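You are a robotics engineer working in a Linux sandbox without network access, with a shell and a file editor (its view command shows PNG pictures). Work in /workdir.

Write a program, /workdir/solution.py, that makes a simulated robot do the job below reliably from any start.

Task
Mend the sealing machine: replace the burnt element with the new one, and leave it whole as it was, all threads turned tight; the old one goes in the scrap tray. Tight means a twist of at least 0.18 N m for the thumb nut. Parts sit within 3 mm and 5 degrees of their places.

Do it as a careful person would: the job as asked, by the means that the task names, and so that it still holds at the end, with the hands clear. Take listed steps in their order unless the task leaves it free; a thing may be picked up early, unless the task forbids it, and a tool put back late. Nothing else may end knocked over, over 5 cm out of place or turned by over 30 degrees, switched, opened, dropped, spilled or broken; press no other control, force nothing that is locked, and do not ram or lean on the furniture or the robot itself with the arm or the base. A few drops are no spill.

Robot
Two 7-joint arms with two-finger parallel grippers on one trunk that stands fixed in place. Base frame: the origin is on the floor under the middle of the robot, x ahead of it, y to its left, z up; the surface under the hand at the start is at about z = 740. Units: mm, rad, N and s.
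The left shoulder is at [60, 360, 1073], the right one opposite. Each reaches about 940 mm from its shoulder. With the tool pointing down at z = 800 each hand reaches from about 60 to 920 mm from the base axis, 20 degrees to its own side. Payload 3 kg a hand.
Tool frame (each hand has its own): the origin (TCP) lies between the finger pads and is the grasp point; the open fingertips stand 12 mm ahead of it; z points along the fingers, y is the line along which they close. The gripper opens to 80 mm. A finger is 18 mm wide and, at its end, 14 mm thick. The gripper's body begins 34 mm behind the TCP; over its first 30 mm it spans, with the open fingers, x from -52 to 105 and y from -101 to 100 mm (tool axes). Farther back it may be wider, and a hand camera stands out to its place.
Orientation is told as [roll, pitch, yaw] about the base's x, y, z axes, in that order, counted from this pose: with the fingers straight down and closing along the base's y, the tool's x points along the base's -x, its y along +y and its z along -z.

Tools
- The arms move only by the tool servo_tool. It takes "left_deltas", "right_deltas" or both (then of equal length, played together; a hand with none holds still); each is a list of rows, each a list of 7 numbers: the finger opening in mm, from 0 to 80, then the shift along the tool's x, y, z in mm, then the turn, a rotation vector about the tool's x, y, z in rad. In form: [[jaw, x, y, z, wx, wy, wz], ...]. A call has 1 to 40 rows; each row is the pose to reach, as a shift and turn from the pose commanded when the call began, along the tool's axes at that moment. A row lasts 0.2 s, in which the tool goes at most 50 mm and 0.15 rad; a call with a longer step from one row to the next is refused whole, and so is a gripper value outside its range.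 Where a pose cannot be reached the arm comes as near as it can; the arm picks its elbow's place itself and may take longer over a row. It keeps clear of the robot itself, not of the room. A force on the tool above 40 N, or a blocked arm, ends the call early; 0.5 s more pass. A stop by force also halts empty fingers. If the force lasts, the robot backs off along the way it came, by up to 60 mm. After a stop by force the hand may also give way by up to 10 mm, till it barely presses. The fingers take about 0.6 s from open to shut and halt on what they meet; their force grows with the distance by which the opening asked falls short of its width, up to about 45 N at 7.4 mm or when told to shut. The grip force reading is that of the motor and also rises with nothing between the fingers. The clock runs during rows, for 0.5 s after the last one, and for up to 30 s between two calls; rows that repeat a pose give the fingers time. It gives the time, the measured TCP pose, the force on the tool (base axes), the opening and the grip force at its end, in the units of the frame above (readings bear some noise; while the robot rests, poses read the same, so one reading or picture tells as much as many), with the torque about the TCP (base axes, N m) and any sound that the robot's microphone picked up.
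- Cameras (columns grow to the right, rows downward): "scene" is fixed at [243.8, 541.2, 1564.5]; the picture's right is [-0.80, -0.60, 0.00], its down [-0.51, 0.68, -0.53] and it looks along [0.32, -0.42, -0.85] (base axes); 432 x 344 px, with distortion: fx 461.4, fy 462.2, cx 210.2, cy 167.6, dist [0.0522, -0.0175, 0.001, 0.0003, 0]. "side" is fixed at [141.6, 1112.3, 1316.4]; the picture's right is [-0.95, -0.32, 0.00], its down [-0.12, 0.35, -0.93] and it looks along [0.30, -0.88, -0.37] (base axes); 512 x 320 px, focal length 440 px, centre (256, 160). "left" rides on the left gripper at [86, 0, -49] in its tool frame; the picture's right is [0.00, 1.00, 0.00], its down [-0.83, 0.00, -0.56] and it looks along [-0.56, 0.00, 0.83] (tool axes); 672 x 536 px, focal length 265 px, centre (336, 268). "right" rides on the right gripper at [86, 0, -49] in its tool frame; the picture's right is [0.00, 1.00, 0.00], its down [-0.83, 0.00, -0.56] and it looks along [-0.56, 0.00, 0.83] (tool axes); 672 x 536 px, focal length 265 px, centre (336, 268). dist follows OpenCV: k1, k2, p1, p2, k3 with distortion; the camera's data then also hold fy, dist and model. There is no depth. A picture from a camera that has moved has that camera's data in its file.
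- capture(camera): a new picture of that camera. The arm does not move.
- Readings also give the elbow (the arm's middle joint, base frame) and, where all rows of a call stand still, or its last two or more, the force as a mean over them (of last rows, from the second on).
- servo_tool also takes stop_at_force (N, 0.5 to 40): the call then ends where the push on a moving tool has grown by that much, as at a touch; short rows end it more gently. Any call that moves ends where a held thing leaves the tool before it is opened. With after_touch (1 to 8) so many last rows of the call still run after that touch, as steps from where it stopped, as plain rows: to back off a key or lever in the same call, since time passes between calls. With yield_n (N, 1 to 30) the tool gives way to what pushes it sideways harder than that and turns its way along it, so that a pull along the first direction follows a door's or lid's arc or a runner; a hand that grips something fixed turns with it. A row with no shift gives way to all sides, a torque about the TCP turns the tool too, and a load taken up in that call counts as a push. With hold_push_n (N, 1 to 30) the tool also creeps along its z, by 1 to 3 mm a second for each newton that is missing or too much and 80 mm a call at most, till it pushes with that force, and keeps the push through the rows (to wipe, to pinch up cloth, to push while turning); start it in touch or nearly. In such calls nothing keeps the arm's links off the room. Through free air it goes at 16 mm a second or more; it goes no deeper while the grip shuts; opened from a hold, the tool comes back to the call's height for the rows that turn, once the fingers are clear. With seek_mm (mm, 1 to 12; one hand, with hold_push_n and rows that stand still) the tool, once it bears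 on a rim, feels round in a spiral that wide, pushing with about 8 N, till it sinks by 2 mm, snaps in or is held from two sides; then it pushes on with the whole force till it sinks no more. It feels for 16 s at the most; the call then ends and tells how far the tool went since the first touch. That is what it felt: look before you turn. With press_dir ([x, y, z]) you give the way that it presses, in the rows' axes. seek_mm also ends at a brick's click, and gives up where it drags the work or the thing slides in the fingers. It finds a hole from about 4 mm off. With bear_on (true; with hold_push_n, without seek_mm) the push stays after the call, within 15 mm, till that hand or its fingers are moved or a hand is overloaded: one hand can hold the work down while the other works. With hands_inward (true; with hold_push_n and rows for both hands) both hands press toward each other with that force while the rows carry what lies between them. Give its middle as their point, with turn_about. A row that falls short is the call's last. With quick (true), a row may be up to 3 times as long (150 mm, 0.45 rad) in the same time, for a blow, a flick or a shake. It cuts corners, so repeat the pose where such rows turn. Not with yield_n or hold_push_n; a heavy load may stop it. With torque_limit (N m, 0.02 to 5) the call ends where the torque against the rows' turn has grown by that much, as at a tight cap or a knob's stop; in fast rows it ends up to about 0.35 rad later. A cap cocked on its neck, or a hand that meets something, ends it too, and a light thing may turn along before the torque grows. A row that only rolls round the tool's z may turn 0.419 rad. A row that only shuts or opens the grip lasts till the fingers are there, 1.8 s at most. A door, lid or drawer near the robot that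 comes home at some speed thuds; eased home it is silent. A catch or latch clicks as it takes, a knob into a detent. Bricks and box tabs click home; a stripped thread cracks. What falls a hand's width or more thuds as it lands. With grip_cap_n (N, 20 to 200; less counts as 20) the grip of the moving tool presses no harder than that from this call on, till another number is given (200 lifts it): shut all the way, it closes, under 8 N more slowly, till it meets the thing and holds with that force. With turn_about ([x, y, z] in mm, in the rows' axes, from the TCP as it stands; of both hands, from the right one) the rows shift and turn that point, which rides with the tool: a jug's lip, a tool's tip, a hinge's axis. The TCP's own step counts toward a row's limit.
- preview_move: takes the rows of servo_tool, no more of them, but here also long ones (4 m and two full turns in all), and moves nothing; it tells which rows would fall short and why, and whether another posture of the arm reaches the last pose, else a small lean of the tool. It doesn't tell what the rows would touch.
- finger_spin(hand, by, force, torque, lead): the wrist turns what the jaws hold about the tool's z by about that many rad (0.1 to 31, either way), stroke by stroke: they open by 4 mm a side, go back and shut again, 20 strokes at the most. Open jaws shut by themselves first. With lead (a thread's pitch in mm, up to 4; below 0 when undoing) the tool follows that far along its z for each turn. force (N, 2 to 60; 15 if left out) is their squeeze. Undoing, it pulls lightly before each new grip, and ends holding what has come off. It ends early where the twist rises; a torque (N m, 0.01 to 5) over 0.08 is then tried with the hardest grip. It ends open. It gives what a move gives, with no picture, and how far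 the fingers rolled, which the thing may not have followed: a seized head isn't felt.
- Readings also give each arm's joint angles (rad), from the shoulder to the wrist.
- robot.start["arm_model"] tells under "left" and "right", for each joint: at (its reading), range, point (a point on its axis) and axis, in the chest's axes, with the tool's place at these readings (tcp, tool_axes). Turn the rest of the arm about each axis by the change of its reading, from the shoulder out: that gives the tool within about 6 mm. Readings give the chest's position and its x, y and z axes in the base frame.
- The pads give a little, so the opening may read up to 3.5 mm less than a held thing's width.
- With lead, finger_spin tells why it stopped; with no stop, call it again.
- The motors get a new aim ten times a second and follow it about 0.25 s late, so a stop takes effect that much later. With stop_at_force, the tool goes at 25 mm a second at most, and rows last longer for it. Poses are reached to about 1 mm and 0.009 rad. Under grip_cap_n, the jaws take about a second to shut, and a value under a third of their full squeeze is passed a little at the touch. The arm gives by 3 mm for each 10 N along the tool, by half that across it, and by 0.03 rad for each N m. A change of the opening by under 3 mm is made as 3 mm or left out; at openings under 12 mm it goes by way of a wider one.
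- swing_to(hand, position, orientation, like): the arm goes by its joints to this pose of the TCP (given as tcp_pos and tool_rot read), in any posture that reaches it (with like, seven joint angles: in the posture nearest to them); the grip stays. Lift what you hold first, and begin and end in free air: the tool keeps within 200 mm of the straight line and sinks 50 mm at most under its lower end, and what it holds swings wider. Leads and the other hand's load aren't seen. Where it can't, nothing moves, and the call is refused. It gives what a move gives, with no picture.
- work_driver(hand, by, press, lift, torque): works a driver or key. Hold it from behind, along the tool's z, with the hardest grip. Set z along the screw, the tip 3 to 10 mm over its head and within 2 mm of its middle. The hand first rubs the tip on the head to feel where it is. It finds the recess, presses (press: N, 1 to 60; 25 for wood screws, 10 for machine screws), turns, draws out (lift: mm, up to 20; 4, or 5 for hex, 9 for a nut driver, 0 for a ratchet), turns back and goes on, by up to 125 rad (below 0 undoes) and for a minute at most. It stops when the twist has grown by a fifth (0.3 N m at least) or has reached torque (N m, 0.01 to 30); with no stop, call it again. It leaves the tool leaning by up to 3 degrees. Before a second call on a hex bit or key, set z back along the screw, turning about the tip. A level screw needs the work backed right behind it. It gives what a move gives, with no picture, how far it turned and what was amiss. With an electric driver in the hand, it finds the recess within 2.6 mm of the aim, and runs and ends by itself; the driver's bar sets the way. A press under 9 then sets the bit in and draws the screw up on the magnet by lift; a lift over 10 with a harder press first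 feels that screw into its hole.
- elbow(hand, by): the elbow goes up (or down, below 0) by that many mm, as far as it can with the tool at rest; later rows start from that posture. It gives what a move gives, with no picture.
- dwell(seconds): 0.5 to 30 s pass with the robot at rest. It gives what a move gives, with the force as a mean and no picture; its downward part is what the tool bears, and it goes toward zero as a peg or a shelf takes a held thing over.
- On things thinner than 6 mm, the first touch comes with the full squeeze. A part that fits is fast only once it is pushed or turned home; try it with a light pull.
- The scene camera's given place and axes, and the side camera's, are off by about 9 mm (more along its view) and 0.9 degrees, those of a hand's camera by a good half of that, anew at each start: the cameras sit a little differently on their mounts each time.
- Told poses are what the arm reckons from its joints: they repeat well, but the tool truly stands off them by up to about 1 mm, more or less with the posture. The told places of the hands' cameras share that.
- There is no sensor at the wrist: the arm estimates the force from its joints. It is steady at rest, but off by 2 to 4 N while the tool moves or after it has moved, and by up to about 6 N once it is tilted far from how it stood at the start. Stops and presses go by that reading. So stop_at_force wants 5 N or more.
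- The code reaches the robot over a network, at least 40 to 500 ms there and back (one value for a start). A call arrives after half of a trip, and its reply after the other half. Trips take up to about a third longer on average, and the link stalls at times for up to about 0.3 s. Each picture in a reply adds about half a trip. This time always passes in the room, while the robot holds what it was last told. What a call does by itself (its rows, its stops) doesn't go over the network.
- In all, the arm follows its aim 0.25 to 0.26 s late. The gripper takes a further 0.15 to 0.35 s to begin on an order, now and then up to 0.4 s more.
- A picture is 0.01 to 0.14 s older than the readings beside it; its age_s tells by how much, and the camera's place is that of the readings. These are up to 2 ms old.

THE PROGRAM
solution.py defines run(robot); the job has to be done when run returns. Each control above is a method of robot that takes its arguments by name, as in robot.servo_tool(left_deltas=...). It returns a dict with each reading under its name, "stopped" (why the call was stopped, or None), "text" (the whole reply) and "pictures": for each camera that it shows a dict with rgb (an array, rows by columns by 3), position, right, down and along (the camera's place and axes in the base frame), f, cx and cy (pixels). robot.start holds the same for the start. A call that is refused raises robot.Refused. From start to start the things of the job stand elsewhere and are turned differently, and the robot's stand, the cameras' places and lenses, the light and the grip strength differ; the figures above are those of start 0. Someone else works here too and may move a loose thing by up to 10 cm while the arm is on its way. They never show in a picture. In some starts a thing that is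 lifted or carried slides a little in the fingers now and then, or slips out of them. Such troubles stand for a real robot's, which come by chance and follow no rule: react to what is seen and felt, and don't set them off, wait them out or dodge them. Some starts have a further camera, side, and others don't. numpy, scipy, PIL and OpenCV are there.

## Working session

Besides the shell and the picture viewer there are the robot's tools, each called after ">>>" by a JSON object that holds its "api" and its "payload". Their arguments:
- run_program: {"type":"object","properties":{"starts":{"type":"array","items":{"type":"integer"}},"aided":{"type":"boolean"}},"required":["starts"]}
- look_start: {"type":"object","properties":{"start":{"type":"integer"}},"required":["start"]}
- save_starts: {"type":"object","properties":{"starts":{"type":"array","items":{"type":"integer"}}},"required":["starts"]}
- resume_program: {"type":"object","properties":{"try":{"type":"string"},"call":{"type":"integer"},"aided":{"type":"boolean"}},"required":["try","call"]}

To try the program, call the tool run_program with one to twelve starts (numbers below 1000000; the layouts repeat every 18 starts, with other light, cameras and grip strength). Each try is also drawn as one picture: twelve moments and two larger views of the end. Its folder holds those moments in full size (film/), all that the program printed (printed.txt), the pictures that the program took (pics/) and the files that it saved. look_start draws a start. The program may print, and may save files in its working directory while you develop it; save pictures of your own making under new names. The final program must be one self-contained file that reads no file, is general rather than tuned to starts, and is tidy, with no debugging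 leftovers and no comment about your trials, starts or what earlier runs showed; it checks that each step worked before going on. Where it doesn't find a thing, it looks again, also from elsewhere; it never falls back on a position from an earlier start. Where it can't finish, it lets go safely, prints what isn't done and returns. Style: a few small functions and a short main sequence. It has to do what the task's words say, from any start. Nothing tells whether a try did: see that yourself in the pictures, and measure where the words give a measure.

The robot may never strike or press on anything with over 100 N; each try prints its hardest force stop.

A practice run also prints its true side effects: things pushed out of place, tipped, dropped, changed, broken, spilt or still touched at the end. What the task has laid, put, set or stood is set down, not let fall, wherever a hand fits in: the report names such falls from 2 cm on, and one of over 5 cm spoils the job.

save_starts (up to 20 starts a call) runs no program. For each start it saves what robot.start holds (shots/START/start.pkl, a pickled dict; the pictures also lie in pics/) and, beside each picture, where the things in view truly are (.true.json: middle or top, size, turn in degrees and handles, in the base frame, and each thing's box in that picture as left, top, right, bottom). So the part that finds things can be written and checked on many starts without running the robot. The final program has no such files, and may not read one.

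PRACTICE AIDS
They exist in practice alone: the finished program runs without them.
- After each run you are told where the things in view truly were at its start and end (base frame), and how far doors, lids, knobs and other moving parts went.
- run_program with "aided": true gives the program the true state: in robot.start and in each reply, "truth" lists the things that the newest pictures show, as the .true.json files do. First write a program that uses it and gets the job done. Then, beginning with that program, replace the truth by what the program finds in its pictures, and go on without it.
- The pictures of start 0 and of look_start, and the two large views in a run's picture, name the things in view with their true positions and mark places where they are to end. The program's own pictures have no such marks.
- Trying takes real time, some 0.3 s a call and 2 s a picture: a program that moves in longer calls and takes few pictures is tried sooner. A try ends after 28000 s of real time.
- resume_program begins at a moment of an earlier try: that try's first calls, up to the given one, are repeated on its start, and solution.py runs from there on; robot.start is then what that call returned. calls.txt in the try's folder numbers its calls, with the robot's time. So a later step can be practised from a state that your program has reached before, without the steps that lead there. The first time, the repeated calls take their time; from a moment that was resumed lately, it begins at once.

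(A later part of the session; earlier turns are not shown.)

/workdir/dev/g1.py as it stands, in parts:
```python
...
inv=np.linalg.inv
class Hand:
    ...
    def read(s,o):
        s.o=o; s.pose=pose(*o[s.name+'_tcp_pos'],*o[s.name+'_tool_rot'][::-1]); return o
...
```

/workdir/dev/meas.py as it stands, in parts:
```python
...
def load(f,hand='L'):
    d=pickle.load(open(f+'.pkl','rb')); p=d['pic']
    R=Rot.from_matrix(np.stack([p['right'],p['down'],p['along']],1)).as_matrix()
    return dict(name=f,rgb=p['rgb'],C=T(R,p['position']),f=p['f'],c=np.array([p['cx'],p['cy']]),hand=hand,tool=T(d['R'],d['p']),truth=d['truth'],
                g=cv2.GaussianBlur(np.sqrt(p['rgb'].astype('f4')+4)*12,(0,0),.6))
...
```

>>> {"api": "run_program", "payload": {"starts": [1,4,9,13,14,16], "aided": true}}

```text
start 1: the program ran to its end; ended at 43 s after 28 calls; force stops 0; side effects: none; picture: runs/011_start1/film.png
truly, at the start (base frame, mm): sealing machine middle [467.0, -80.0, 795.0], turned -66.0 degrees; new element middle [507.0, 235.0, 760.0], turned -3.0 degrees; tape cover middle [464.0, -60.0, 804.0], turned -66.0 degrees; clamp frame middle [464.0, -60.0, 805.0], turned -66.0 degrees; press arm middle [469.0, -71.0, 834.0], turned -66.0 degrees; thumb nut middle [417.0, 47.0, 809.0], turned -66.0 degrees; thumb nut middle [512.0, -166.0, 809.0], turned -66.0 degrees; burnt element middle [464.0, -60.0, 802.0], turned -66.0 degrees; scrap tray top [544.0, -316.0, 744.0], turned 90.0 degrees; spares rest middle [507.0, 235.0, 748.0], turned -93.0 degrees; scrap tray middle [544.0, -316.0, 752.0], turned -90.0 degrees; leaflet middle [824.0, -21.0, 873.0], turned -103.0 degrees
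truly, at the end (base frame, mm): sealing machine middle [467.0, -80.0, 795.0], turned -66.0 degrees; new element middle [507.0, 235.0, 760.0], turned -3.0 degrees; tape cover middle [464.0, -60.0, 804.0], turned -66.0 degrees; clamp frame middle [464.0, -60.0, 805.0], turned -66.0 degrees; press arm middle [469.0, -71.0, 834.0], turned -66.0 degrees; thumb nut middle [417.0, 47.0, 809.0], turned -66.0 degrees; thumb nut middle [512.0, -166.0, 809.0], turned -66.0 degrees; burnt element middle [464.0, -60.0, 802.0], turned -66.0 degrees; scrap tray top [544.0, -316.0, 744.0], turned 90.0 degrees; scrap tray middle [544.0, -316.0, 752.0], turned -90.0 degrees; spares rest middle [507.0, 235.0, 748.0], turned -93.0 degrees

start 4: the program ran to its end; ended at 47 s after 28 calls; force stops 0; side effects: none; picture: runs/011_start4/film.png
truly, at the start (base frame, mm): sealing machine middle [648.0, 54.0, 795.0], turned -133.0 degrees; new element middle [670.0, 373.0, 760.0], turned -21.0 degrees; tape cover middle [666.0, 65.0, 804.0], turned -133.0 degrees; clamp frame middle [666.0, 65.0, 805.0], turned -133.0 degrees; press arm middle [657.0, 55.0, 834.0], turned -133.0 degrees; thumb nut middle [746.0, 151.0, 809.0], turned -133.0 degrees; thumb nut middle [587.0, -21.0, 809.0], turned -133.0 degrees; burnt element middle [666.0, 65.0, 802.0], turned -133.0 degrees; scrap tray top [650.0, -236.0, 744.0], turned 78.0 degrees; scrap tray middle [650.0, -236.0, 752.0], turned -102.0 degrees; spares rest middle [670.0, 373.0, 748.0], turned -111.0 degrees
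truly, at the end (base frame, mm): sealing machine middle [648.0, 54.0, 795.0], turned -133.0 degrees; new element middle [670.0, 373.0, 760.0], turned -21.0 degrees; tape cover middle [666.0, 65.0, 804.0], turned -133.0 degrees; clamp frame middle [666.0, 65.0, 805.0], turned -133.0 degrees; press arm middle [657.0, 55.0, 834.0], turned -133.0 degrees; thumb nut middle [746.0, 151.0, 809.0], turned -133.0 degrees; thumb nut middle [587.0, -21.0, 809.0], turned -133.0 degrees; burnt element middle [666.0, 65.0, 802.0], turned -133.0 degrees; scrap tray top [650.0, -236.0, 744.0], turned 78.0 degrees

start 9: the program ran to its end; ended at 39 s after 28 calls; force stops 0; side effects: none; picture: runs/011_start9/film.png
truly, at the start (base frame, mm): sealing machine middle [354.0, 21.0, 795.0], turned -90.0 degrees; new element middle [391.0, 347.0, 760.0], turned -17.0 degrees; tape cover middle [360.0, 41.0, 804.0], turned -90.0 degrees; clamp frame middle [360.0, 41.0, 805.0], turned -90.0 degrees; press arm middle [360.0, 28.0, 834.0], turned -90.0 degrees; thumb nut middle [360.0, 158.0, 809.0], turned -90.0 degrees; scrap tray top [440.0, -238.0, 744.0], turned 95.0 degrees; scrap tray middle [440.0, -238.0, 752.0], turned -85.0 degrees; leaflet middle [738.0, 32.0, 873.0], turned -79.0 degrees; spares rest middle [391.0, 347.0, 748.0], turned -107.0 degrees
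truly, at the end (base frame, mm): sealing machine middle [354.0, 21.0, 795.0], turned -90.0 degrees; new element middle [391.0, 347.0, 760.0], turned -17.0 degrees; tape cover middle [360.0, 41.0, 804.0], turned -90.0 degrees; clamp frame middle [360.0, 41.0, 805.0], turned -90.0 degrees; press arm middle [360.0, 28.0, 834.0], turned -90.0 degrees; thumb nut middle [360.0, 158.0, 809.0], turned -90.0 degrees; thumb nut middle [360.0, -76.0, 809.0], turned -90.0 degrees; burnt element middle [360.0, 41.0, 802.0], turned -90.0 degrees; scrap tray top [440.0, -238.0, 744.0], turned 95.0 degrees; spares rest middle [391.0, 347.0, 748.0], turned -107.0 degrees; scrap tray middle [440.0, -238.0, 752.0], turned -85.0 degrees

start 13: the program ran to its end; ended at 48 s after 28 calls; force stops 0; side effects: none; picture: runs/011_start13/film.png
truly, at the start (base frame, mm): sealing machine middle [542.0, 6.0, 795.0], turned -57.0 degrees; new element middle [555.0, 320.0, 760.0], turned 11.0 degrees; tape cover middle [537.0, 26.0, 804.0], turned -57.0 degrees; clamp frame middle [537.0, 26.0, 805.0], turned -57.0 degrees; press arm middle [544.0, 15.0, 834.0], turned -57.0 degrees; thumb nut middle [473.0, 124.0, 809.0], turned -57.0 degrees; thumb nut middle [600.0, -72.0, 809.0], turned -57.0 degrees; burnt element middle [537.0, 26.0, 802.0], turned -57.0 degrees; scrap tray top [507.0, -225.0, 744.0], turned 90.0 degrees; scrap tray middle [507.0, -225.0, 752.0], turned -90.0 degrees; spares rest middle [555.0, 320.0, 748.0], turned -79.0 degrees; leaflet middle [815.0, 124.0, 873.0], turned -99.0 degrees
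truly, at the end (base frame, mm): sealing machine middle [542.0, 6.0, 795.0], turned -57.0 degrees; new element middle [555.0, 320.0, 760.0], turned 11.0 degrees; tape cover middle [537.0, 26.0, 804.0], turned -57.0 degrees; clamp frame middle [537.0, 26.0, 805.0], turned -57.0 degrees; press arm middle [544.0, 15.0, 834.0], turned -57.0 degrees; thumb nut middle [473.0, 124.0, 809.0], turned -57.0 degrees; thumb nut middle [600.0, -72.0, 809.0], turned -57.0 degrees; burnt element middle [537.0, 26.0, 802.0], turned -57.0 degrees; scrap tray top [507.0, -225.0, 744.0], turned 90.0 degrees; scrap tray middle [507.0, -225.0, 752.0], turned -90.0 degrees; spares rest middle [555.0, 320.0, 748.0], turned -79.0 degrees

start 14: the program ran to its end; ended at 47 s after 28 calls; force stops 0; side effects: none; picture: runs/011_start14/film.png
truly, at the start (base frame, mm): sealing machine middle [568.0, 13.0, 795.0], turned -87.0 degrees; new element middle [552.0, 357.0, 760.0], turned 15.0 degrees; tape cover middle [573.0, 33.0, 804.0], turned -87.0 degrees; clamp frame middle [573.0, 33.0, 805.0], turned -87.0 degrees; press arm middle [573.0, 20.0, 834.0], turned -87.0 degrees; thumb nut middle [566.0, 150.0, 809.0], turned -87.0 degrees; thumb nut middle [579.0, -83.0, 809.0], turned -87.0 degrees; burnt element middle [573.0, 33.0, 802.0], turned -87.0 degrees; scrap tray top [506.0, -242.0, 744.0], turned 91.0 degrees; scrap tray middle [506.0, -242.0, 752.0], turned -89.0 degrees; spares rest middle [552.0, 357.0, 748.0], turned -75.0 degrees; leaflet middle [810.0, 47.0, 873.0], turned -102.0 degrees
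truly, at the end (base frame, mm): sealing machine middle [568.0, 13.0, 795.0], turned -87.0 degrees; new element middle [552.0, 357.0, 760.0], turned 15.0 degrees; tape cover middle [573.0, 33.0, 804.0], turned -87.0 degrees; clamp frame middle [573.0, 33.0, 805.0], turned -87.0 degrees; press arm middle [573.0, 20.0, 834.0], turned -87.0 degrees; thumb nut middle [566.0, 150.0, 809.0], turned -87.0 degrees; thumb nut middle [579.0, -83.0, 809.0], turned -87.0 degrees; burnt element middle [573.0, 33.0, 802.0], turned -87.0 degrees; scrap tray top [506.0, -242.0, 744.0], turned 91.0 degrees; scrap tray middle [506.0, -242.0, 752.0], turned -89.0 degrees; spares rest middle [552.0, 357.0, 748.0], turned -75.0 degrees

start 16: the program ran to its end; ended at 44 s after 28 calls; force stops 0; side effects: none; picture: runs/011_start16/film.png
truly, at the start (base frame, mm): sealing machine middle [626.0, 4.0, 795.0], turned -138.0 degrees; new element middle [648.0, 341.0, 760.0], turned -18.0 degrees; tape cover middle [645.0, 12.0, 804.0], turned -138.0 degrees; clamp frame middle [645.0, 12.0, 805.0], turned -138.0 degrees; press arm middle [635.0, 4.0, 834.0], turned -138.0 degrees; thumb nut middle [732.0, 90.0, 809.0], turned -138.0 degrees; thumb nut middle [558.0, -65.0, 809.0], turned -138.0 degrees; burnt element middle [645.0, 12.0, 802.0], turned -138.0 degrees; scrap tray top [620.0, -250.0, 744.0], turned 103.0 degrees; scrap tray middle [620.0, -250.0, 752.0], turned -77.0 degrees; spares rest middle [648.0, 341.0, 748.0], turned -108.0 degrees
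truly, at the end (base frame, mm): sealing machine middle [626.0, 4.0, 795.0], turned -138.0 degrees; new element middle [648.0, 341.0, 760.0], turned -18.0 degrees; tape cover middle [645.0, 12.0, 804.0], turned -138.0 degrees; clamp frame middle [645.0, 12.0, 805.0], turned -138.0 degrees; press arm middle [635.0, 4.0, 834.0], turned -138.0 degrees; thumb nut middle [732.0, 90.0, 809.0], turned -138.0 degrees; thumb nut middle [558.0, -65.0, 809.0], turned -138.0 degrees; burnt element middle [645.0, 12.0, 802.0], turned -138.0 degrees; scrap tray top [620.0, -250.0, 744.0], turned 103.0 degrees; scrap tray middle [620.0, -250.0, 752.0], turned -77.0 degrees; spares rest middle [648.0, 341.0, 748.0], turned -108.0 degrees
```

```bash
cd /workdir/runs; ls -d 011*; ls -l --time-style=full-iso 011*/calls.txt; cat 011_start4/log.txt
```

```text
011_start1
011_start13
011_start14
011_start16
011_start4
011_start9
-rw-r--r-- 1 agent agent 549 1970-01-01 00:00:00.000000000 +0000 011_start1/calls.txt
-rw-r--r-- 1 agent agent 549 1970-01-01 00:00:00.000000000 +0000 011_start13/calls.txt
-rw-r--r-- 1 agent agent 549 1970-01-01 00:00:00.000000000 +0000 011_start14/calls.txt
-rw-r--r-- 1 agent agent 549 1970-01-01 00:00:00.000000000 +0000 011_start16/calls.txt
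-rw-r--r-- 1 agent agent 549 1970-01-01 00:00:00.000000000 +0000 011_start4/calls.txt
-rw-r--r-- 1 agent agent 547 1970-01-01 00:00:00.000000000 +0000 011_start9/calls.txt
left 4 [ 0.2    0.1   -0.3    0.    -0.001 -0.002] 1.5 None
right 5 [ 1.     0.7   -0.1    0.002 -0.002  0.   ] 4.0 None
left 10 [-7.0e-01  1.0e-01 -1.4e+00 -5.0e-04  2.0e-03  0.0e+00] 7.7 None
left 12 [ 0.4    -0.4     0.2    -0.0017  0.002  -0.002 ] 11.3 None
left 12 [ 0.2     0.1    -0.1    -0.0051  0.      0.004 ] 14.8 None
left 1 [ 0.1     0.      0.1     0.0069  0.003  -0.005 ] 16.2 None
left 1 [ 0.1     0.      0.     -0.0021  0.      0.003 ] 17.1 None
left 1 [ 0.1     0.      0.1    -0.0021  0.      0.003 ] 18.1 None
left 1 [-0.7    -0.3     0.1     0.0069  0.002  -0.005 ] 19.0 None
left 1 [ 0.2     0.5     0.     -0.0011  0.      0.004 ] 20.0 None
left 28 [ 0.5   -0.1    1.9   -0.002 -0.004  0.005] 26.4 None
right 12 [ 0.3    -0.5    -0.8    -0.0015  0.005  -0.007 ] 29.7 None
right 12 [-2.0e-01 -1.1e+00  8.0e-01 -3.0e-04 -5.0e-03 -4.0e-03] 34.0 None
right 12 [-0.2    -0.3    -0.5     0.0019 -0.003   0.    ] 37.5 None
right 1 [-0.2     0.2    -0.2    -0.0011 -0.003   0.    ] 39.0 None
right 1 [-0.2     0.2    -0.1    -0.0021  0.005   0.004 ] 40.0 None
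right 1 [-0.4     0.3     0.1    -0.0021  0.     -0.008 ] 40.9 None
right 1 [-0.2     0.2    -0.2    -0.0021 -0.004   0.    ] 41.9 None
right 1 [ 0.9    -0.3     0.4     0.0069  0.005   0.003 ] 42.8 None
right 18 [-1.7    0.6   -0.2   -0.003  0.002  0.   ] 47.2 None
```

```bash
cd /workdir/src; cat > 1_head.py <<'E'
"""Replace the burnt element of the sealing machine.

Lengths are in mm, angles in rad. A pose is a 4 x 4 matrix with z up. A hand's pose lies at its
TCP, with x pointing away from its camera. A thing's pose lies at the middle of its underside,
with x along its length; the machine's lies at the middle of its bed, with x toward the hinge.
"""
from itertools import product

import cv2
import numpy as np
from numpy.linalg import inv, norm
from scipy import ndimage
from scipy.optimize import least_squares
from scipy.spatial import ConvexHull
from scipy.spatial.transform import Rotation

TABLE = 740
RANDOM = np.random.default_rng(0)


class Trouble(Exception):
    """A step did not work out."""


# ---------------------------------------------------------------- poses

def pose(x=0, y=0, z=0, yaw=0, pitch=0, roll=0):
    matrix = np.eye(4)
    matrix[:3, :3] = Rotation.from_euler("xyz", [roll, pitch, yaw]).as_matrix()
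    matrix[:3, 3] = x, y, z
    return matrix


def coords(matrix):
    """The arguments of pose() that give this matrix."""
    return np.r_[matrix[:3, 3], Rotation.from_matrix(matrix[:3, :3]).as_euler("xyz")[::-1]]


def apply(matrix, points):
    return np.asarray(points, float) @ matrix[:3, :3].T + matrix[:3, 3]


def level(matrix, z=None):
    """The same pose without its tilt, and at the height z if that is given."""
    x, y, height, yaw = coords(matrix)[:4]
    return pose(x, y, height if z is None else z, yaw)


def wrap(angle):
    return (angle + np.pi) % (2 * np.pi) - np.pi


HALF_TURN = pose(yaw=np.pi)

E
cat > 2_shapes.py <<'E'

# ---------------------------------------------------------------- shapes

class Solid:
    """A convex body: its faces hide things, and its edges can be matched to a picture."""

    def __init__(self, points):
        hull = ConvexHull(points)
        self.faces = np.unique(hull.equations.round(4), axis=0)
        face, corner = np.nonzero(hull.neighbors > np.arange(len(hull.neighbors))[:, None])
        normals = hull.equations[np.c_[face, hull.neighbors[face, corner]], :3]
        ends = hull.points[hull.simplices[face[:, None], (corner[:, None] + [1, 2]) % 3]]
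        bend = (normals[:, 0] * normals[:, 1]).sum(1)
        real = bend < 0.9999
        self.ends, self.normals, self.sharp = ends[real], normals[real], bend[real] < 0.5

    def edges(self, eye):
        """End points of the outline and the sharp edges, as seen from eye."""
        facing = (self.normals * (eye - self.ends[:, :1])).sum(2) > 0
        return self.ends[np.where(self.sharp, facing.any(1), facing.sum(1) == 1)]

    def hides(self, points, eye):
        start = points @ self.faces[:, :3].T + self.faces[:, 3] + 0.25
        slope = (eye - points) @ self.faces[:, :3].T + 1e-9
        enter = np.where(slope < 0, -start / slope, 0).max(1, initial=0)
        leave = np.where(slope > 0, -start / slope, 1).min(1, initial=1)
        return enter < leave


def block(x, y, z, radius=0):
    """A box with rounded edges. x, y and z are ranges; a single number means both ways."""
    spans = [sorted(s) if np.ndim(s) else (-s, s) for s in (x, y, z)]
    corners = np.array(list(product(*[(low + radius, high - radius) for low, high in spans])))
    turn = np.arange(16) * np.pi / 8
    ring = np.c_[np.cos(turn), np.sin(turn), 0 * turn] * radius
    ball = np.vstack([np.roll(ring, k, axis=1) for k in range(3)])
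    return Solid((corners[:, None] + ball).reshape(-1, 3))


def disc(x, radius, z):
    """An upright cylinder; a very thin one serves as the rim of a hole."""
    turn = np.arange(24) * np.pi / 12
    return Solid([(x + radius * np.cos(a), radius * np.sin(a), h) for a in turn for h in z])


def fingers(width):
    """Generous outlines of a gripper, in its hand's frame."""
    solids = [block((-33, 52), 101, (37, 90))]
    for side in (1, -1):
        for rings in ((-12.5, -1, 15), (8, -1, 17)), ((8, 6, 17), (22, 15, 28), (45, 0, 28)):
            solids.append(Solid([(x, side * (width / 2 + y), z) for x in (-11, 11)
                                 for z, *span in rings for y in span]))
    return solids


BOTH = (1, -1)
MACHINE = ([block((-145, 184.6), 39.8, (-48.6, 0), 4.9), block(102, 9.1, (0.2, 0.25)),
            block((-115, 35), (-40.2, -40.15), (-43.3, -8.9))]
           + [block((149.3, 176.7), (20 * s, 25.8 * s), (0, 52.8)) for s in BOTH]
           + [disc(117 * s, 3, (0, 17)) for s in BOTH] + [disc(92 * s, 1.9, (0, 9)) for s in BOTH])
ELEMENT = ([block(84, 6.9, (0, 8.9))] + [disc(92 * s, 7.4, (0, 4.2)) for s in BOTH]
           + [disc(92 * s, 2.5, (4.2, 4.25)) for s in BOTH])
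COVER = [block(80, 10.4, (1.5, 12.4))] + [block(80, (10.4 * s, 19 * s), (0, 1.5)) for s in BOTH]
FRAME = [solid for s in BOTH for solid in (
    block((102.3 * s, 133 * s), 24, (0, 2.5)), block(102.3, (11.6 * s, 24 * s), (0, 2.5)),
    block(95, (21.7 * s, 24 * s), (2.5, 10.1)), disc(117 * s, 3.85, (2.5, 2.55)))]
NUT = [disc(0, 12.75, (0, 12)), disc(0, 3.3, (12, 12.05))]
ARM = [block((-126, 178.4), 16.2, (13.4, 35.2), 2.6), block((-151.7, -70.7), 20.5, (22.8, 45.4), 6.7),
       block((160, 166), 30, (24, 30), 2.9)]
TRAY = [block(125, 50, (0, 25))]

E
cat > 3_vision.py <<'E'

# ---------------------------------------------------------------- pictures

class View:
    """One picture of a hand's camera. mount is the correction of that camera's told pose."""

    def __init__(self, picture, mount, gripper):
        self.rgb = picture["rgb"]
        self.focal, self.centre = picture["f"], np.array([picture["cx"], picture["cy"]])
        self.told = pose(*picture["position"])
        axes = np.c_[picture["right"], picture["down"], picture["along"]]
        self.told[:3, :3] = Rotation.from_matrix(axes).as_matrix()
        self.camera = self.told @ mount
        self.gripper = gripper
        shade = cv2.GaussianBlur(12 * np.sqrt(self.rgb.astype("f4") + 4), (0, 0), 0.7)
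        self.slopes = [cv2.Sobel(shade, -1, *d) / 8 for d in ((1, 0), (0, 1))]

    def project(self, points):
        """Pixels of points in the base frame, their depths, and whether they are in the picture."""
        local = apply(inv(self.camera), points)
        depth = np.maximum(local[..., 2], 1)
        pixels = self.centre + self.focal * local[..., :2] / depth[..., None]
        inside = (depth > 15) & (np.abs(pixels - self.centre) < self.centre - 3).all(-1)
        return pixels, depth, inside

    def hidden(self, points, bodies):
        """Which points lie behind the gripper or behind bodies, a list of (pose, solids)."""
        hidden = np.zeros(len(points), bool)
        for place, solids in [self.gripper, *bodies]:
            local, eye = apply(inv(place), points), apply(inv(place), self.camera[:3, 3])
            for solid in solids:
                hidden[~hidden] = solid.hides(local[~hidden], eye)
        return hidden

    def outline(self, bodies, others):
        """Points every few pixels along the visible edges of bodies, and the edges' directions."""
        eye = self.camera[:3, 3]
        ends = np.vstack([apply(place, solid.edges(apply(inv(place), eye)))
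                          for place, solids in bodies for solid in solids])
        counts = np.ceil(norm(ends[:, 1] - ends[:, 0], axis=1) / 0.7).astype(int)
        steps = np.repeat((ends[:, 1] - ends[:, 0]) / counts[:, None], counts, axis=0)
        number = np.arange(len(steps)) - np.repeat(np.cumsum(counts) - counts, counts)
        points = np.repeat(ends[:, 0], counts, axis=0) + (number[:, None] + 0.5) * steps
        pixels, _, inside = self.project(points)
        run = np.cumsum(norm(self.project(points + steps)[0] - pixels, axis=1) * inside)
        keep = np.diff(run // 4, prepend=0) > 0
        keep[keep] = ~self.hidden(points[keep], [*bodies, *others])
        return points[keep], steps[keep]

    def probe(self, origin, bodies, others, reach):
        """Edge strength across the outline, reach pixels both ways in steps of a half, and the
        pixels by which each outline point moves for each coordinate of the pose origin."""
        points, steps = self.outline(bodies, others)
        if len(points) < 12:
            raise Trouble("too little is in view")
        pixels, depth, _ = self.project(points)
        plane = np.cross(points - self.camera[:3, 3], steps)
        plane /= norm(plane @ self.camera[:3, :2], axis=1, keepdims=True) + 1e-9
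        across = plane @ self.camera[:3, :2]
        shift = plane @ origin[:3, :3] * (self.focal / depth)[:, None]
        motion = np.c_[shift, np.cross(apply(inv(origin), points), shift)[:, ::-1]]
        line = pixels[:, None] + np.arange(-2 * reach, 2 * reach + 1)[:, None] / 2 * across[:, None]
        along = across[:, None, ::-1] * [1, -1]
        gx, gy = [sum(sample(slope, line + k * along) for k in (-1.2, 0, 1.2)) / 3
                  for slope in self.slopes]
        nx, ny = across.T[..., None, None]
        strength = norm(gx * nx + gy * ny, axis=2) - 0.7 * norm(gy * nx - gx * ny, axis=2)
        return np.maximum(strength, 0), motion


def sample(image, pixels):
    return cv2.remap(image, pixels.astype("f4"), None, cv2.INTER_CUBIC)


def best_guess(strength, motion, spread):
    """The change of pose within spread that lays the most of the outline on edges."""
    middle = strength.shape[1] // 2
    blur = np.median(norm(motion * spread, axis=1)) / 6
    merit = ndimage.gaussian_filter1d(strength / (strength + 6), max(blur, 0.8), axis=1)
    guesses = RANDOM.uniform(-1, 1, (2500, 6)) * spread
    some = slice(None, None, len(motion) // 300 + 1)
    index = np.clip(2 * motion[some] @ guesses.T + middle + 0.5, 0, 2 * middle).astype(int)
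    return guesses[np.take_along_axis(merit[some], index, 1).sum(0).argmax()]


def nearest_edges(strength):
    """For each outline point, the offset in pixels of the likeliest edge, and trust in it."""
    offsets = (np.arange(strength.shape[1]) - strength.shape[1] // 2)[1:-1] / 2
    left, top, right = strength[:, :-2], strength[:, 1:-1], strength[:, 2:]
    peaks = np.where((top > left) & (top >= right), top, 0)
    best = np.arange(len(top)), (np.sqrt(peaks) * np.exp(-(offsets / 2.5) ** 2)).argmax(1)
    fine = (left - right)[best] / np.minimum((left - 2 * top + right)[best], -1e-6) / 4
    return offsets[best[1]] + np.clip(fine, -0.5, 0.5), np.clip((peaks[best] - 1) / 4, 0, 1)


def fit(view, guess, pieces, spread, others=()):
    """Refine the pose of pieces, a list of (offset, solids), that is known to within spread.

    Returns the pose, and the share of the outline that lies on edges.
    """
    spread, place = np.array(spread, float), guess

    def probe(reach):
        return view.probe(place, [(place @ offset, s) for offset, s in pieces], others, reach)

    for scale in 1, 0.5, 0.25:
        place = place @ pose(*best_guess(*probe(int(36 * scale)), spread * scale))
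    for width in 1.5, 0.8, 0.5:
        strength, motion = probe(4)
        offsets, trust = nearest_edges(strength)
        change, drift = np.zeros(6), coords(inv(guess) @ place)
        for _ in range(6):
            weight = trust / (1 + ((offsets - motion @ change) / width) ** 2) ** 2 / 4
            change = np.linalg.solve(motion.T * weight @ motion + np.diag(spread ** -2),
                                     motion.T @ (weight * offsets) - drift / spread ** 2)
        place = place @ pose(*change)
    hits = (np.abs(offsets - motion @ change) < 1) & (trust > 0.25)
    say = np.abs(motion[:, :2]) ** 2
    return place, hits.mean(), hits @ say / say.sum(0)

E
cat > ../dev/lib.py <<'E'
import sys,glob,pickle
for f in sorted(glob.glob('/workdir/src/[1-3]_*.py')): exec(open(f).read())
np.set_printoptions(suppress=True,precision=2,linewidth=160)
def loadv(f,mount=np.eye(4),w=80):
    d=pickle.load(open('/workdir/runs/'+f+'.pkl','rb'))
    P=d['pose'] if 'pose' in d else np.block([[d['R']@np.diag([-1,1,-1]),d['p'][:,None]],[0,0,0,1]])
    v=View(d['pic'],mount,(P,fingers(w))); v.truth=d['truth']; v.hand=P; return v
def draw(v,bodies,others=(),z=2,crop=True):
    pts=v.project(v.outline(bodies,others)[0])[0]; im=v.rgb[...,::-1]
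    lo,hi=(np.maximum(pts.min(0)-12,0).astype(int),np.minimum(pts.max(0)+12,[672,536]).astype(int)) if crop else (np.array([0,0]),np.array([672,536]))
    im=cv2.resize(im[lo[1]:hi[1],lo[0]:hi[0]],None,fx=z,fy=z,interpolation=cv2.INTER_CUBIC)
    for q in (pts-lo+.5)*z-.5: cv2.circle(im,(int(q[0]*16),int(q[1]*16)),14,(0,255,0),-1,cv2.LINE_AA,4)
    return im[::-1,::-1]
def tile(ims,W=2000,out='/workdir/v.png'):
    rows=[];cur=[];w=0
    for im in ims:
        if w+im.shape[1]>W and cur: rows.append(cur); cur=[]; w=0
        cur.append(im); w+=im.shape[1]
    rows.append(cur); W=max(sum(i.shape[1] for i in r) for r in rows); o_=[]
    for r in rows:
        h=max(i.shape[0] for i in r); o=np.zeros((h,W,3),np.uint8); x=0
        for i in r: o[:i.shape[0],x:x+i.shape[1]]=i; x+=i.shape[1]
        o_.append(o)
    cv2.imwrite(out,np.vstack(o_))
def tr(v,name): return [t for t in v.truth if t['name']==name and 'centre' in t]
WHOLE=[(pose(),MACHINE),(pose(),COVER),(pose(z=2),FRAME),(pose(117,0,5),NUT),(pose(-117,0,5),NUT),(pose(z=13),ARM)]
E
cat > ../dev/t1.py <<'E'
exec(open('/workdir/dev/lib.py').read())
import time
ims=[]
for s in (1,4,9,13,14,16):
  for h in ('left','right'):
    V=[loadv(f'011_start{s}/{h}_c{k}') for k in range(3)]
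    t=tr(V[1],'clamp frame')[0]; a=np.radians(t['yaw']); a=a if np.sin(a)<0 else a+np.pi
    G=pose(*t['centre'][:2],798,a)
    for k,v in enumerate(V):
        out=[]
        t0=time.time()
        for n in range(4):
            g=G@pose(*RANDOM.uniform(-1,1,6)*[6,6,0,.03,0,0])
            p,q,qq=fit(v,g,WHOLE,[14,14,10,.05,.015,.015]); out.append((coords(inv(G)@p)*[1,1,1,1e3,1e3,1e3],q,qq,p))
        b=max(out,key=lambda o:o[1])
        print(s,h,k,b[0],round(b[1],2),b[2],'spread',np.array([np.abs(o[0]-b[0])[:3].max() for o in out]),np.array([o[1] for o in out]),round((time.time()-t0)/4,2))
        if s==4: ims.append(draw(v,[(b[3]@o,x) for o,x in WHOLE]))
tile(ims)
E
cd ..; python3 dev/t1.py
```

```text
1 left 0 [ 0.6  -4.36  6.88  5.2   3.52 -7.81] 0.81 [0.7  0.82] spread [0.01 0.08 0.01 0.  ] [0.8  0.8  0.81 0.81] 0.25
1 left 1 [-4.17 -0.77  7.47  4.48  2.73  7.6 ] 0.84 [0.97 0.87] spread [0.   0.   0.01 3.64] [0.84 0.84 0.84 0.81] 0.17
1 left 2 [ -0.82   4.65   7.38   7.31 -11.51  11.88] 0.77 [0.78 0.77] spread [0.03 0.   0.12 0.01] [0.76 0.77 0.77 0.77] 0.22
1 right 0 [ 0.06 -8.13  9.75  0.57 -3.8  -5.82] 0.82 [0.76 0.83] spread [0.   0.03 0.01 0.03] [0.82 0.81 0.81 0.82] 0.24
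1 right 1 [ 7.58 -0.37  9.67  1.22  0.32 -0.5 ] 0.85 [0.66 0.85] spread [ 0.67  0.   11.61  0.39] [0.84 0.85 0.77 0.84] 0.16
1 right 2 [-0.42  6.8  10.16  4.01 -3.23  8.53] 0.83 [0.78 0.83] spread [0.06 0.08 0.04 0.  ] [0.83 0.83 0.83 0.83] 0.3
4 left 0 [-2.31  8.    0.56 -7.31  2.93  4.65] 0.82 [0.81 0.82] spread [0.06 0.   0.04 0.02] [0.82 0.82 0.82 0.82] 0.32
4 left 1 [ 6.96  2.59  0.84 -6.47 -4.19  3.6 ] 0.9 [0.88 0.94] spread [ 0.01  0.   15.15  0.38] [0.9  0.9  0.73 0.89] 0.23
4 left 2 [ 2.12 -5.83  0.61 -5.25 -7.79 -4.2 ] 0.77 [0.88 0.77] spread [0.06 0.   0.06 0.06] [0.77 0.77 0.77 0.77] 0.29
4 right 0 [-1.59  4.01  3.93 -5.97  4.69  4.71] 0.78 [0.76 0.77] spread [0.01 0.01 0.02 0.  ] [0.78 0.78 0.78 0.78] 0.35
4 right 1 [-3.32  1.    3.6  -6.57  6.6   3.83] 0.75 [0.42 0.73] spread [0.   0.61 7.88 0.66] [0.75 0.75 0.73 0.73] 0.22
4 right 2 [-1.35 -1.36  3.37 -5.97 -2.72  2.3 ] 0.79 [0.81 0.79] spread [0.06 0.02 0.02 0.  ] [0.78 0.78 0.79 0.79] 0.32
9 left 0 [-3.08  1.74 -6.67  1.58  0.69 -9.88] 0.76 [0.73 0.76] spread [0.03 0.   0.04 0.01] [0.75 0.76 0.76 0.76] 0.32
9 left 1 [ 2.01  3.33 -6.36  5.03  2.8   7.76] 0.92 [0.98 0.95] spread [0.01 0.   0.79 3.1 ] [0.92 0.92 0.9  0.9 ] 0.22
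9 left 2 [ 3.68 -1.17 -6.5   4.66 -7.18 10.52] 0.74 [0.67 0.74] spread [0.15 0.03 0.21 0.  ] [0.73 0.74 0.73 0.74] 0.3
9 right 0 [  1.51   2.39   1.06 -16.98  -6.28  -5.14] 0.77 [0.75 0.77] spread [0.17 0.   0.07 0.2 ] [0.76 0.77 0.77 0.76] 0.31
9 right 1 [ -1.     1.82   1.03 -15.99  -4.98   3.74] 0.92 [0.42 0.86] spread [0.12 0.03 0.   0.64] [0.91 0.91 0.92 0.91] 0.19
9 right 2 [ -1.06  -1.25   1.08 -15.65  -0.65  10.83] 0.77 [0.79 0.76] spread [0.01 0.01 0.04 0.  ] [0.77 0.77 0.77 0.77] 0.29
13 left 0 [  0.48   0.26  -3.08   4.58   8.47 -12.92] 0.79 [0.77 0.8 ] spread [0.01 0.04 0.   0.18] [0.79 0.77 0.79 0.78] 0.3
13 left 1 [ 0.78 -1.83 -3.01  4.67 12.08  8.08] 0.85 [0.99 0.87] spread [3.02 0.   0.8  2.32] [0.82 0.85 0.83 0.79] 0.21
13 left 2 [-1.54 -1.65 -3.03  5.03 -7.9  14.74] 0.81 [0.78 0.8 ] spread [0.02 0.02 0.   0.09] [0.8  0.81 0.81 0.79] 0.29
13 right 0 [  0.03 -11.     9.63 -12.85  -0.26  -5.82] 0.76 [0.78 0.76] spread [0.04 0.   0.03 0.04] [0.74 0.76 0.75 0.74] 0.34
13 right 1 [  9.7   -1.95   9.69 -13.21   0.91  -1.14] 0.82 [0.5  0.82] spread [ 0.09  0.12  0.   12.78] [0.82 0.82 0.82 0.75] 0.21
13 right 2 [  0.7    7.46  10.14 -12.12  -0.19   5.87] 0.77 [0.88 0.76] spread [0.08 0.   0.05 0.05] [0.76 0.77 0.76 0.77] 0.3
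14 left 0 [-1.21 -1.69  4.92 11.28 -2.86 -8.71] 0.83 [0.84 0.83] spread [0.03 0.01 0.   0.03] [0.82 0.83 0.83 0.82] 0.31
14 left 1 [-1.69  0.99  5.09 11.14  8.37 -0.47] 0.93 [0.98 0.96] spread [2.56 0.01 1.38 0.  ] [0.92 0.93 0.87 0.93] 0.22
14 left 2 [ 1.12  2.04  5.03 12.43 -2.94 15.63] 0.79 [0.79 0.78] spread [0.01 0.06 0.   0.23] [0.79 0.79 0.79 0.79] 0.31
14 right 0 [-1.   -4.82  4.21  7.92 -0.14  0.57] 0.86 [0.76 0.86] spread [0.   0.03 0.03 0.03] [0.86 0.85 0.86 0.85] 0.34
14 right 1 [5.65 0.28 3.75 7.74 3.66 2.71] 0.86 [0.67 0.86] spread [0.   0.02 6.8  0.29] [0.86 0.85 0.81 0.86] 0.22
14 right 2 [-0.16  6.9   4.44  9.23 -4.15  5.35] 0.79 [0.79 0.79] spread [0.09 0.08 0.   0.03] [0.78 0.78 0.79 0.78] 0.3
16 left 0 [ -0.27  -3.8    9.15  -9.56 -11.81  -8.39] 0.69 [0.76 0.68] spread [0.04 0.   0.01 0.03] [0.68 0.69 0.69 0.69] 0.34
16 left 1 [-3.55 -1.37  8.95 -5.21  1.54 -9.98] 0.8 [0.78 0.85] spread [4.9  0.   0.37 0.31] [0.8  0.8  0.8  0.79] 0.24
16 left 2 [-1.68  3.07  9.12 -2.75  6.29  2.01] 0.65 [0.68 0.66] spread [0.34 0.   0.31 0.66] [0.63 0.65 0.63 0.62] 0.34
16 right 0 [-6.83  3.5   1.68 -4.64 -3.72 -8.13] 0.77 [0.71 0.77] spread [0.04 0.   0.02 0.02] [0.77 0.77 0.76 0.77] 0.35
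16 right 1 [-4.77 -6.52  2.17 -4.18 -4.4   8.37] 0.8 [0.55 0.78] spread [0.01 0.   0.42 0.  ] [0.8  0.8  0.77 0.8 ] 0.21
16 right 2 [ 5.85 -4.68  1.98 -3.27  0.24  5.11] 0.63 [0.65 0.63] spread [0.   0.61 0.59 0.57] [0.63 0.59 0.6  0.61] 0.31
```

View /workdir/v.png

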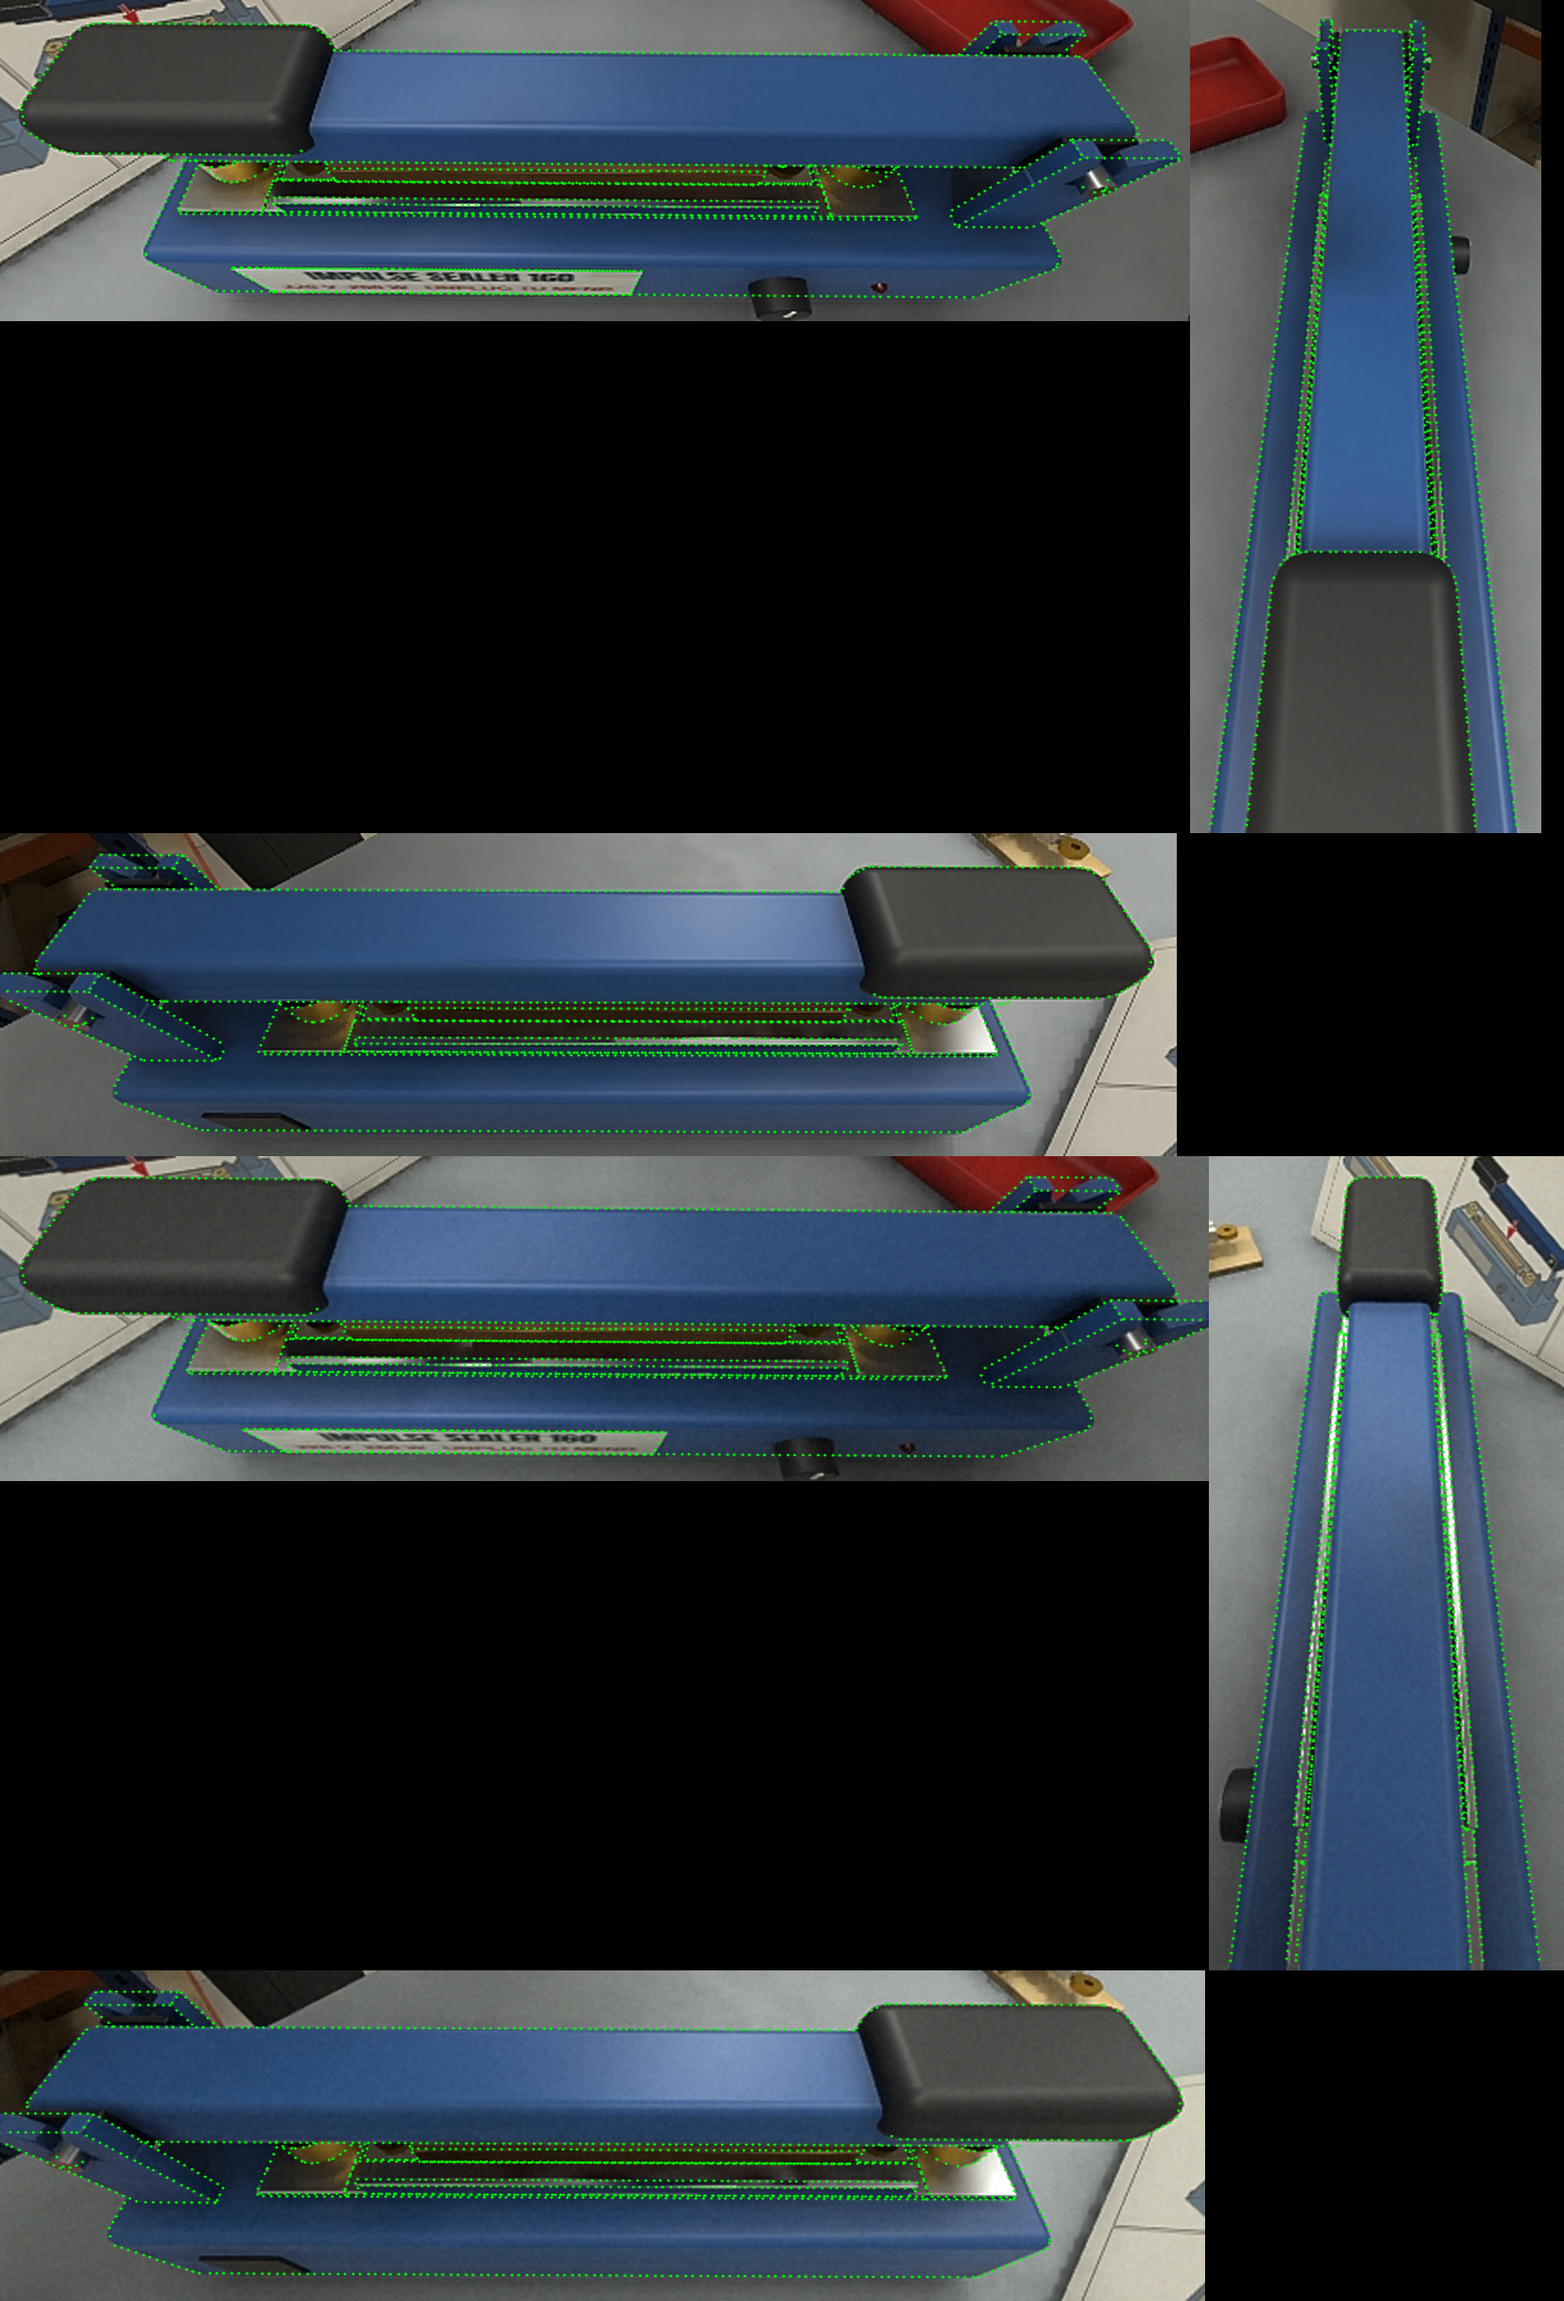

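```bash
cd /workdir; cat > dev/t2.py <<'E'
exec(open('/workdir/dev/lib.py').read())
def chroma(rgb): 
    l=np.log(rgb.astype('f4')+3); return np.stack([l[...,0]-l[...,1],l[...,2]-l[...,1],l[...,1]],-1)
ims=[]
X,Y=np.meshgrid(np.arange(900,200,-4.),np.arange(850,-700,-4.),indexing='ij')
for s in (1,4,9,13,14,16):
    o=[]
    for h in ('left','right'):
        v=loadv(f'011_start{s}/{h}_s'); px,_,ins=v.project(np.stack([X,Y,0*X+740],-1)); im=sample(v.rgb,px)*ins[...,None]; o.append(im)
        ok=ins&(px[...,1]<320)&(X>400)&(np.abs(Y)<550); c=chroma(im); t=np.median(c[ok],0)
        def at(P): return (chroma(sample(cv2.blur(v.rgb,(3,3)),v.project(np.array([[P]],float))[0])[0,0])-t)
        txt=''
        for n,dz in (('press arm',12),('scrap tray',-8),('new element',5)):
            for T in tr(v,n)[:1]: txt+=f' {n} {at(np.array(T["centre"])+[0,0,dz])}'
        for T in tr(v,'spares rest')[:1]:
            a=np.radians(T['yaw']); txt+=f' rest {at(np.array(T["centre"])+[18*np.cos(a),18*np.sin(a),0])}'
        print(s,h,t,txt)
    ims.append(np.where((Y>0)[...,None],o[0],o[1])[...,::-1]); 
    ims[-1]=cv2.resize(ims[-1],None,fx=1.7,fy=1.7)
tile(ims)
for f,pts in (('009_start0/g0',[(335,220),(300,400),(335,82)]),('009_start0/h3',[(345,150),(337,87),(300,150)]),('009_start0/f4',[(530,405),(340,60),(420,200)]),('009_start0/h7',[(345,150),(336,85),(400,100)]),('008_start0/e2',[])):
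    v=loadv(f); c=chroma(cv2.blur(v.rgb,(3,3))); t=np.median(c[:300].reshape(-1,3),0) if 'h7' not in f else c[100,620]
    print(f,t,[c[y,x]-t for x,y in pts])
E
python3 dev/t2.py
```

```text
1 left [-0.05  0.05  4.77]  press arm [-0.4   0.43 -0.45] scrap tray [ 0.05 -0.05 -3.67] new element [ 0.05 -0.06  0.48] rest [ 0.18 -0.33  0.03]
1 right [-0.05  0.03  4.97]  press arm [-0.26  0.35 -0.19] scrap tray [ 1.05 -0.06 -0.72] new element [ 0.05 -0.03 -3.87] rest [ 0.18 -0.32 -0.09]
4 left [-0.02 -0.03  4.76]  press arm [-0.34  0.41 -0.16] new element [ 0.05 -0.09  0.68]
4 right [-0.03 -0.04  4.84]  press arm [-0.22  0.33 -0.04] new element [ 0.03  0.04 -3.75]
9 left [ 0.01 -0.02  5.2 ]  press arm [-0.45  0.45 -0.42] scrap tray [-0.01  0.02 -4.11] new element [-0.01 -0.01  0.35] rest [ 0.14 -0.29  0.19]
9 right [-0.01  0.    4.95]  press arm [-0.34  0.41 -0.24] scrap tray [ 0.92 -0.04 -0.69] new element [ 0.01  0.   -3.85] rest [ 0.01  0.   -3.85]
13 left [-0.01  0.03  4.86]  press arm [-0.3   0.37 -0.49] scrap tray [ 1.33 -0.17 -1.2 ] new element [ 0.05 -0.09  0.59] rest [ 0.16 -0.27  0.21]
13 right [-0.02  0.02  4.66]  press arm [-0.18  0.3  -0.11] scrap tray [ 0.95 -0.08 -0.62] new element [ 0.02 -0.02 -3.56] rest [ 0.02 -0.02 -3.56]
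14 left [ 0.09 -0.04  4.9 ]  press arm [-0.3   0.42 -0.47] scrap tray [ 1.37 -0.16 -1.21] new element [ 0.   -0.04  0.55] rest [ 0.16 -0.29  0.21]
14 right [0.01 0.01 4.92]  press arm [-0.18  0.3  -0.1 ] scrap tray [ 0.92 -0.05 -0.63] new element [-0.01 -0.01 -3.82] rest [-0.01 -0.01 -3.82]
16 left [-0.05  0.01  4.73]  press arm [-0.34  0.41 -0.38] scrap tray [-0.37  0.4  -0.52] new element [ 0.06 -0.1   0.49]
16 right [-0.08  0.04  4.7 ]  press arm [-0.26  0.36 -0.17] scrap tray [ 1.09 -0.06 -0.75] new element [ 0.08 -0.04 -3.6 ]
009_start0/g0 [-0.01  0.01  5.02] [array([ 0.32, -0.57, -0.14], dtype=float32), array([ 0.02, -0.01, -0.23], dtype=float32), array([ 0.32, -1.12, -0.38], dtype=float32)]
009_start0/h3 [-0.06  0.01  4.79] [array([ 0.13, -0.15, -0.8 ], dtype=float32), array([ 0.32, -1.28, -0.74], dtype=float32), array([-0.28,  0.37, -0.5 ], dtype=float32)]
009_start0/f4 [-0.01  0.01  5.17] [array([ 0.26, -0.71, -0.37], dtype=float32), array([ 0.01, -0.01, -0.79], dtype=float32), array([-0.  ,  0.  , -0.11], dtype=float32)]
009_start0/h7 [-0.06  0.    4.16] [array([ 0.16, -0.15, -0.25], dtype=float32), array([ 0.33, -1.35, -0.1 ], dtype=float32), array([ 1.09, -0.13, -0.66], dtype=float32)]
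008_start0/e2 [-0.01  0.01  5.13] []
```

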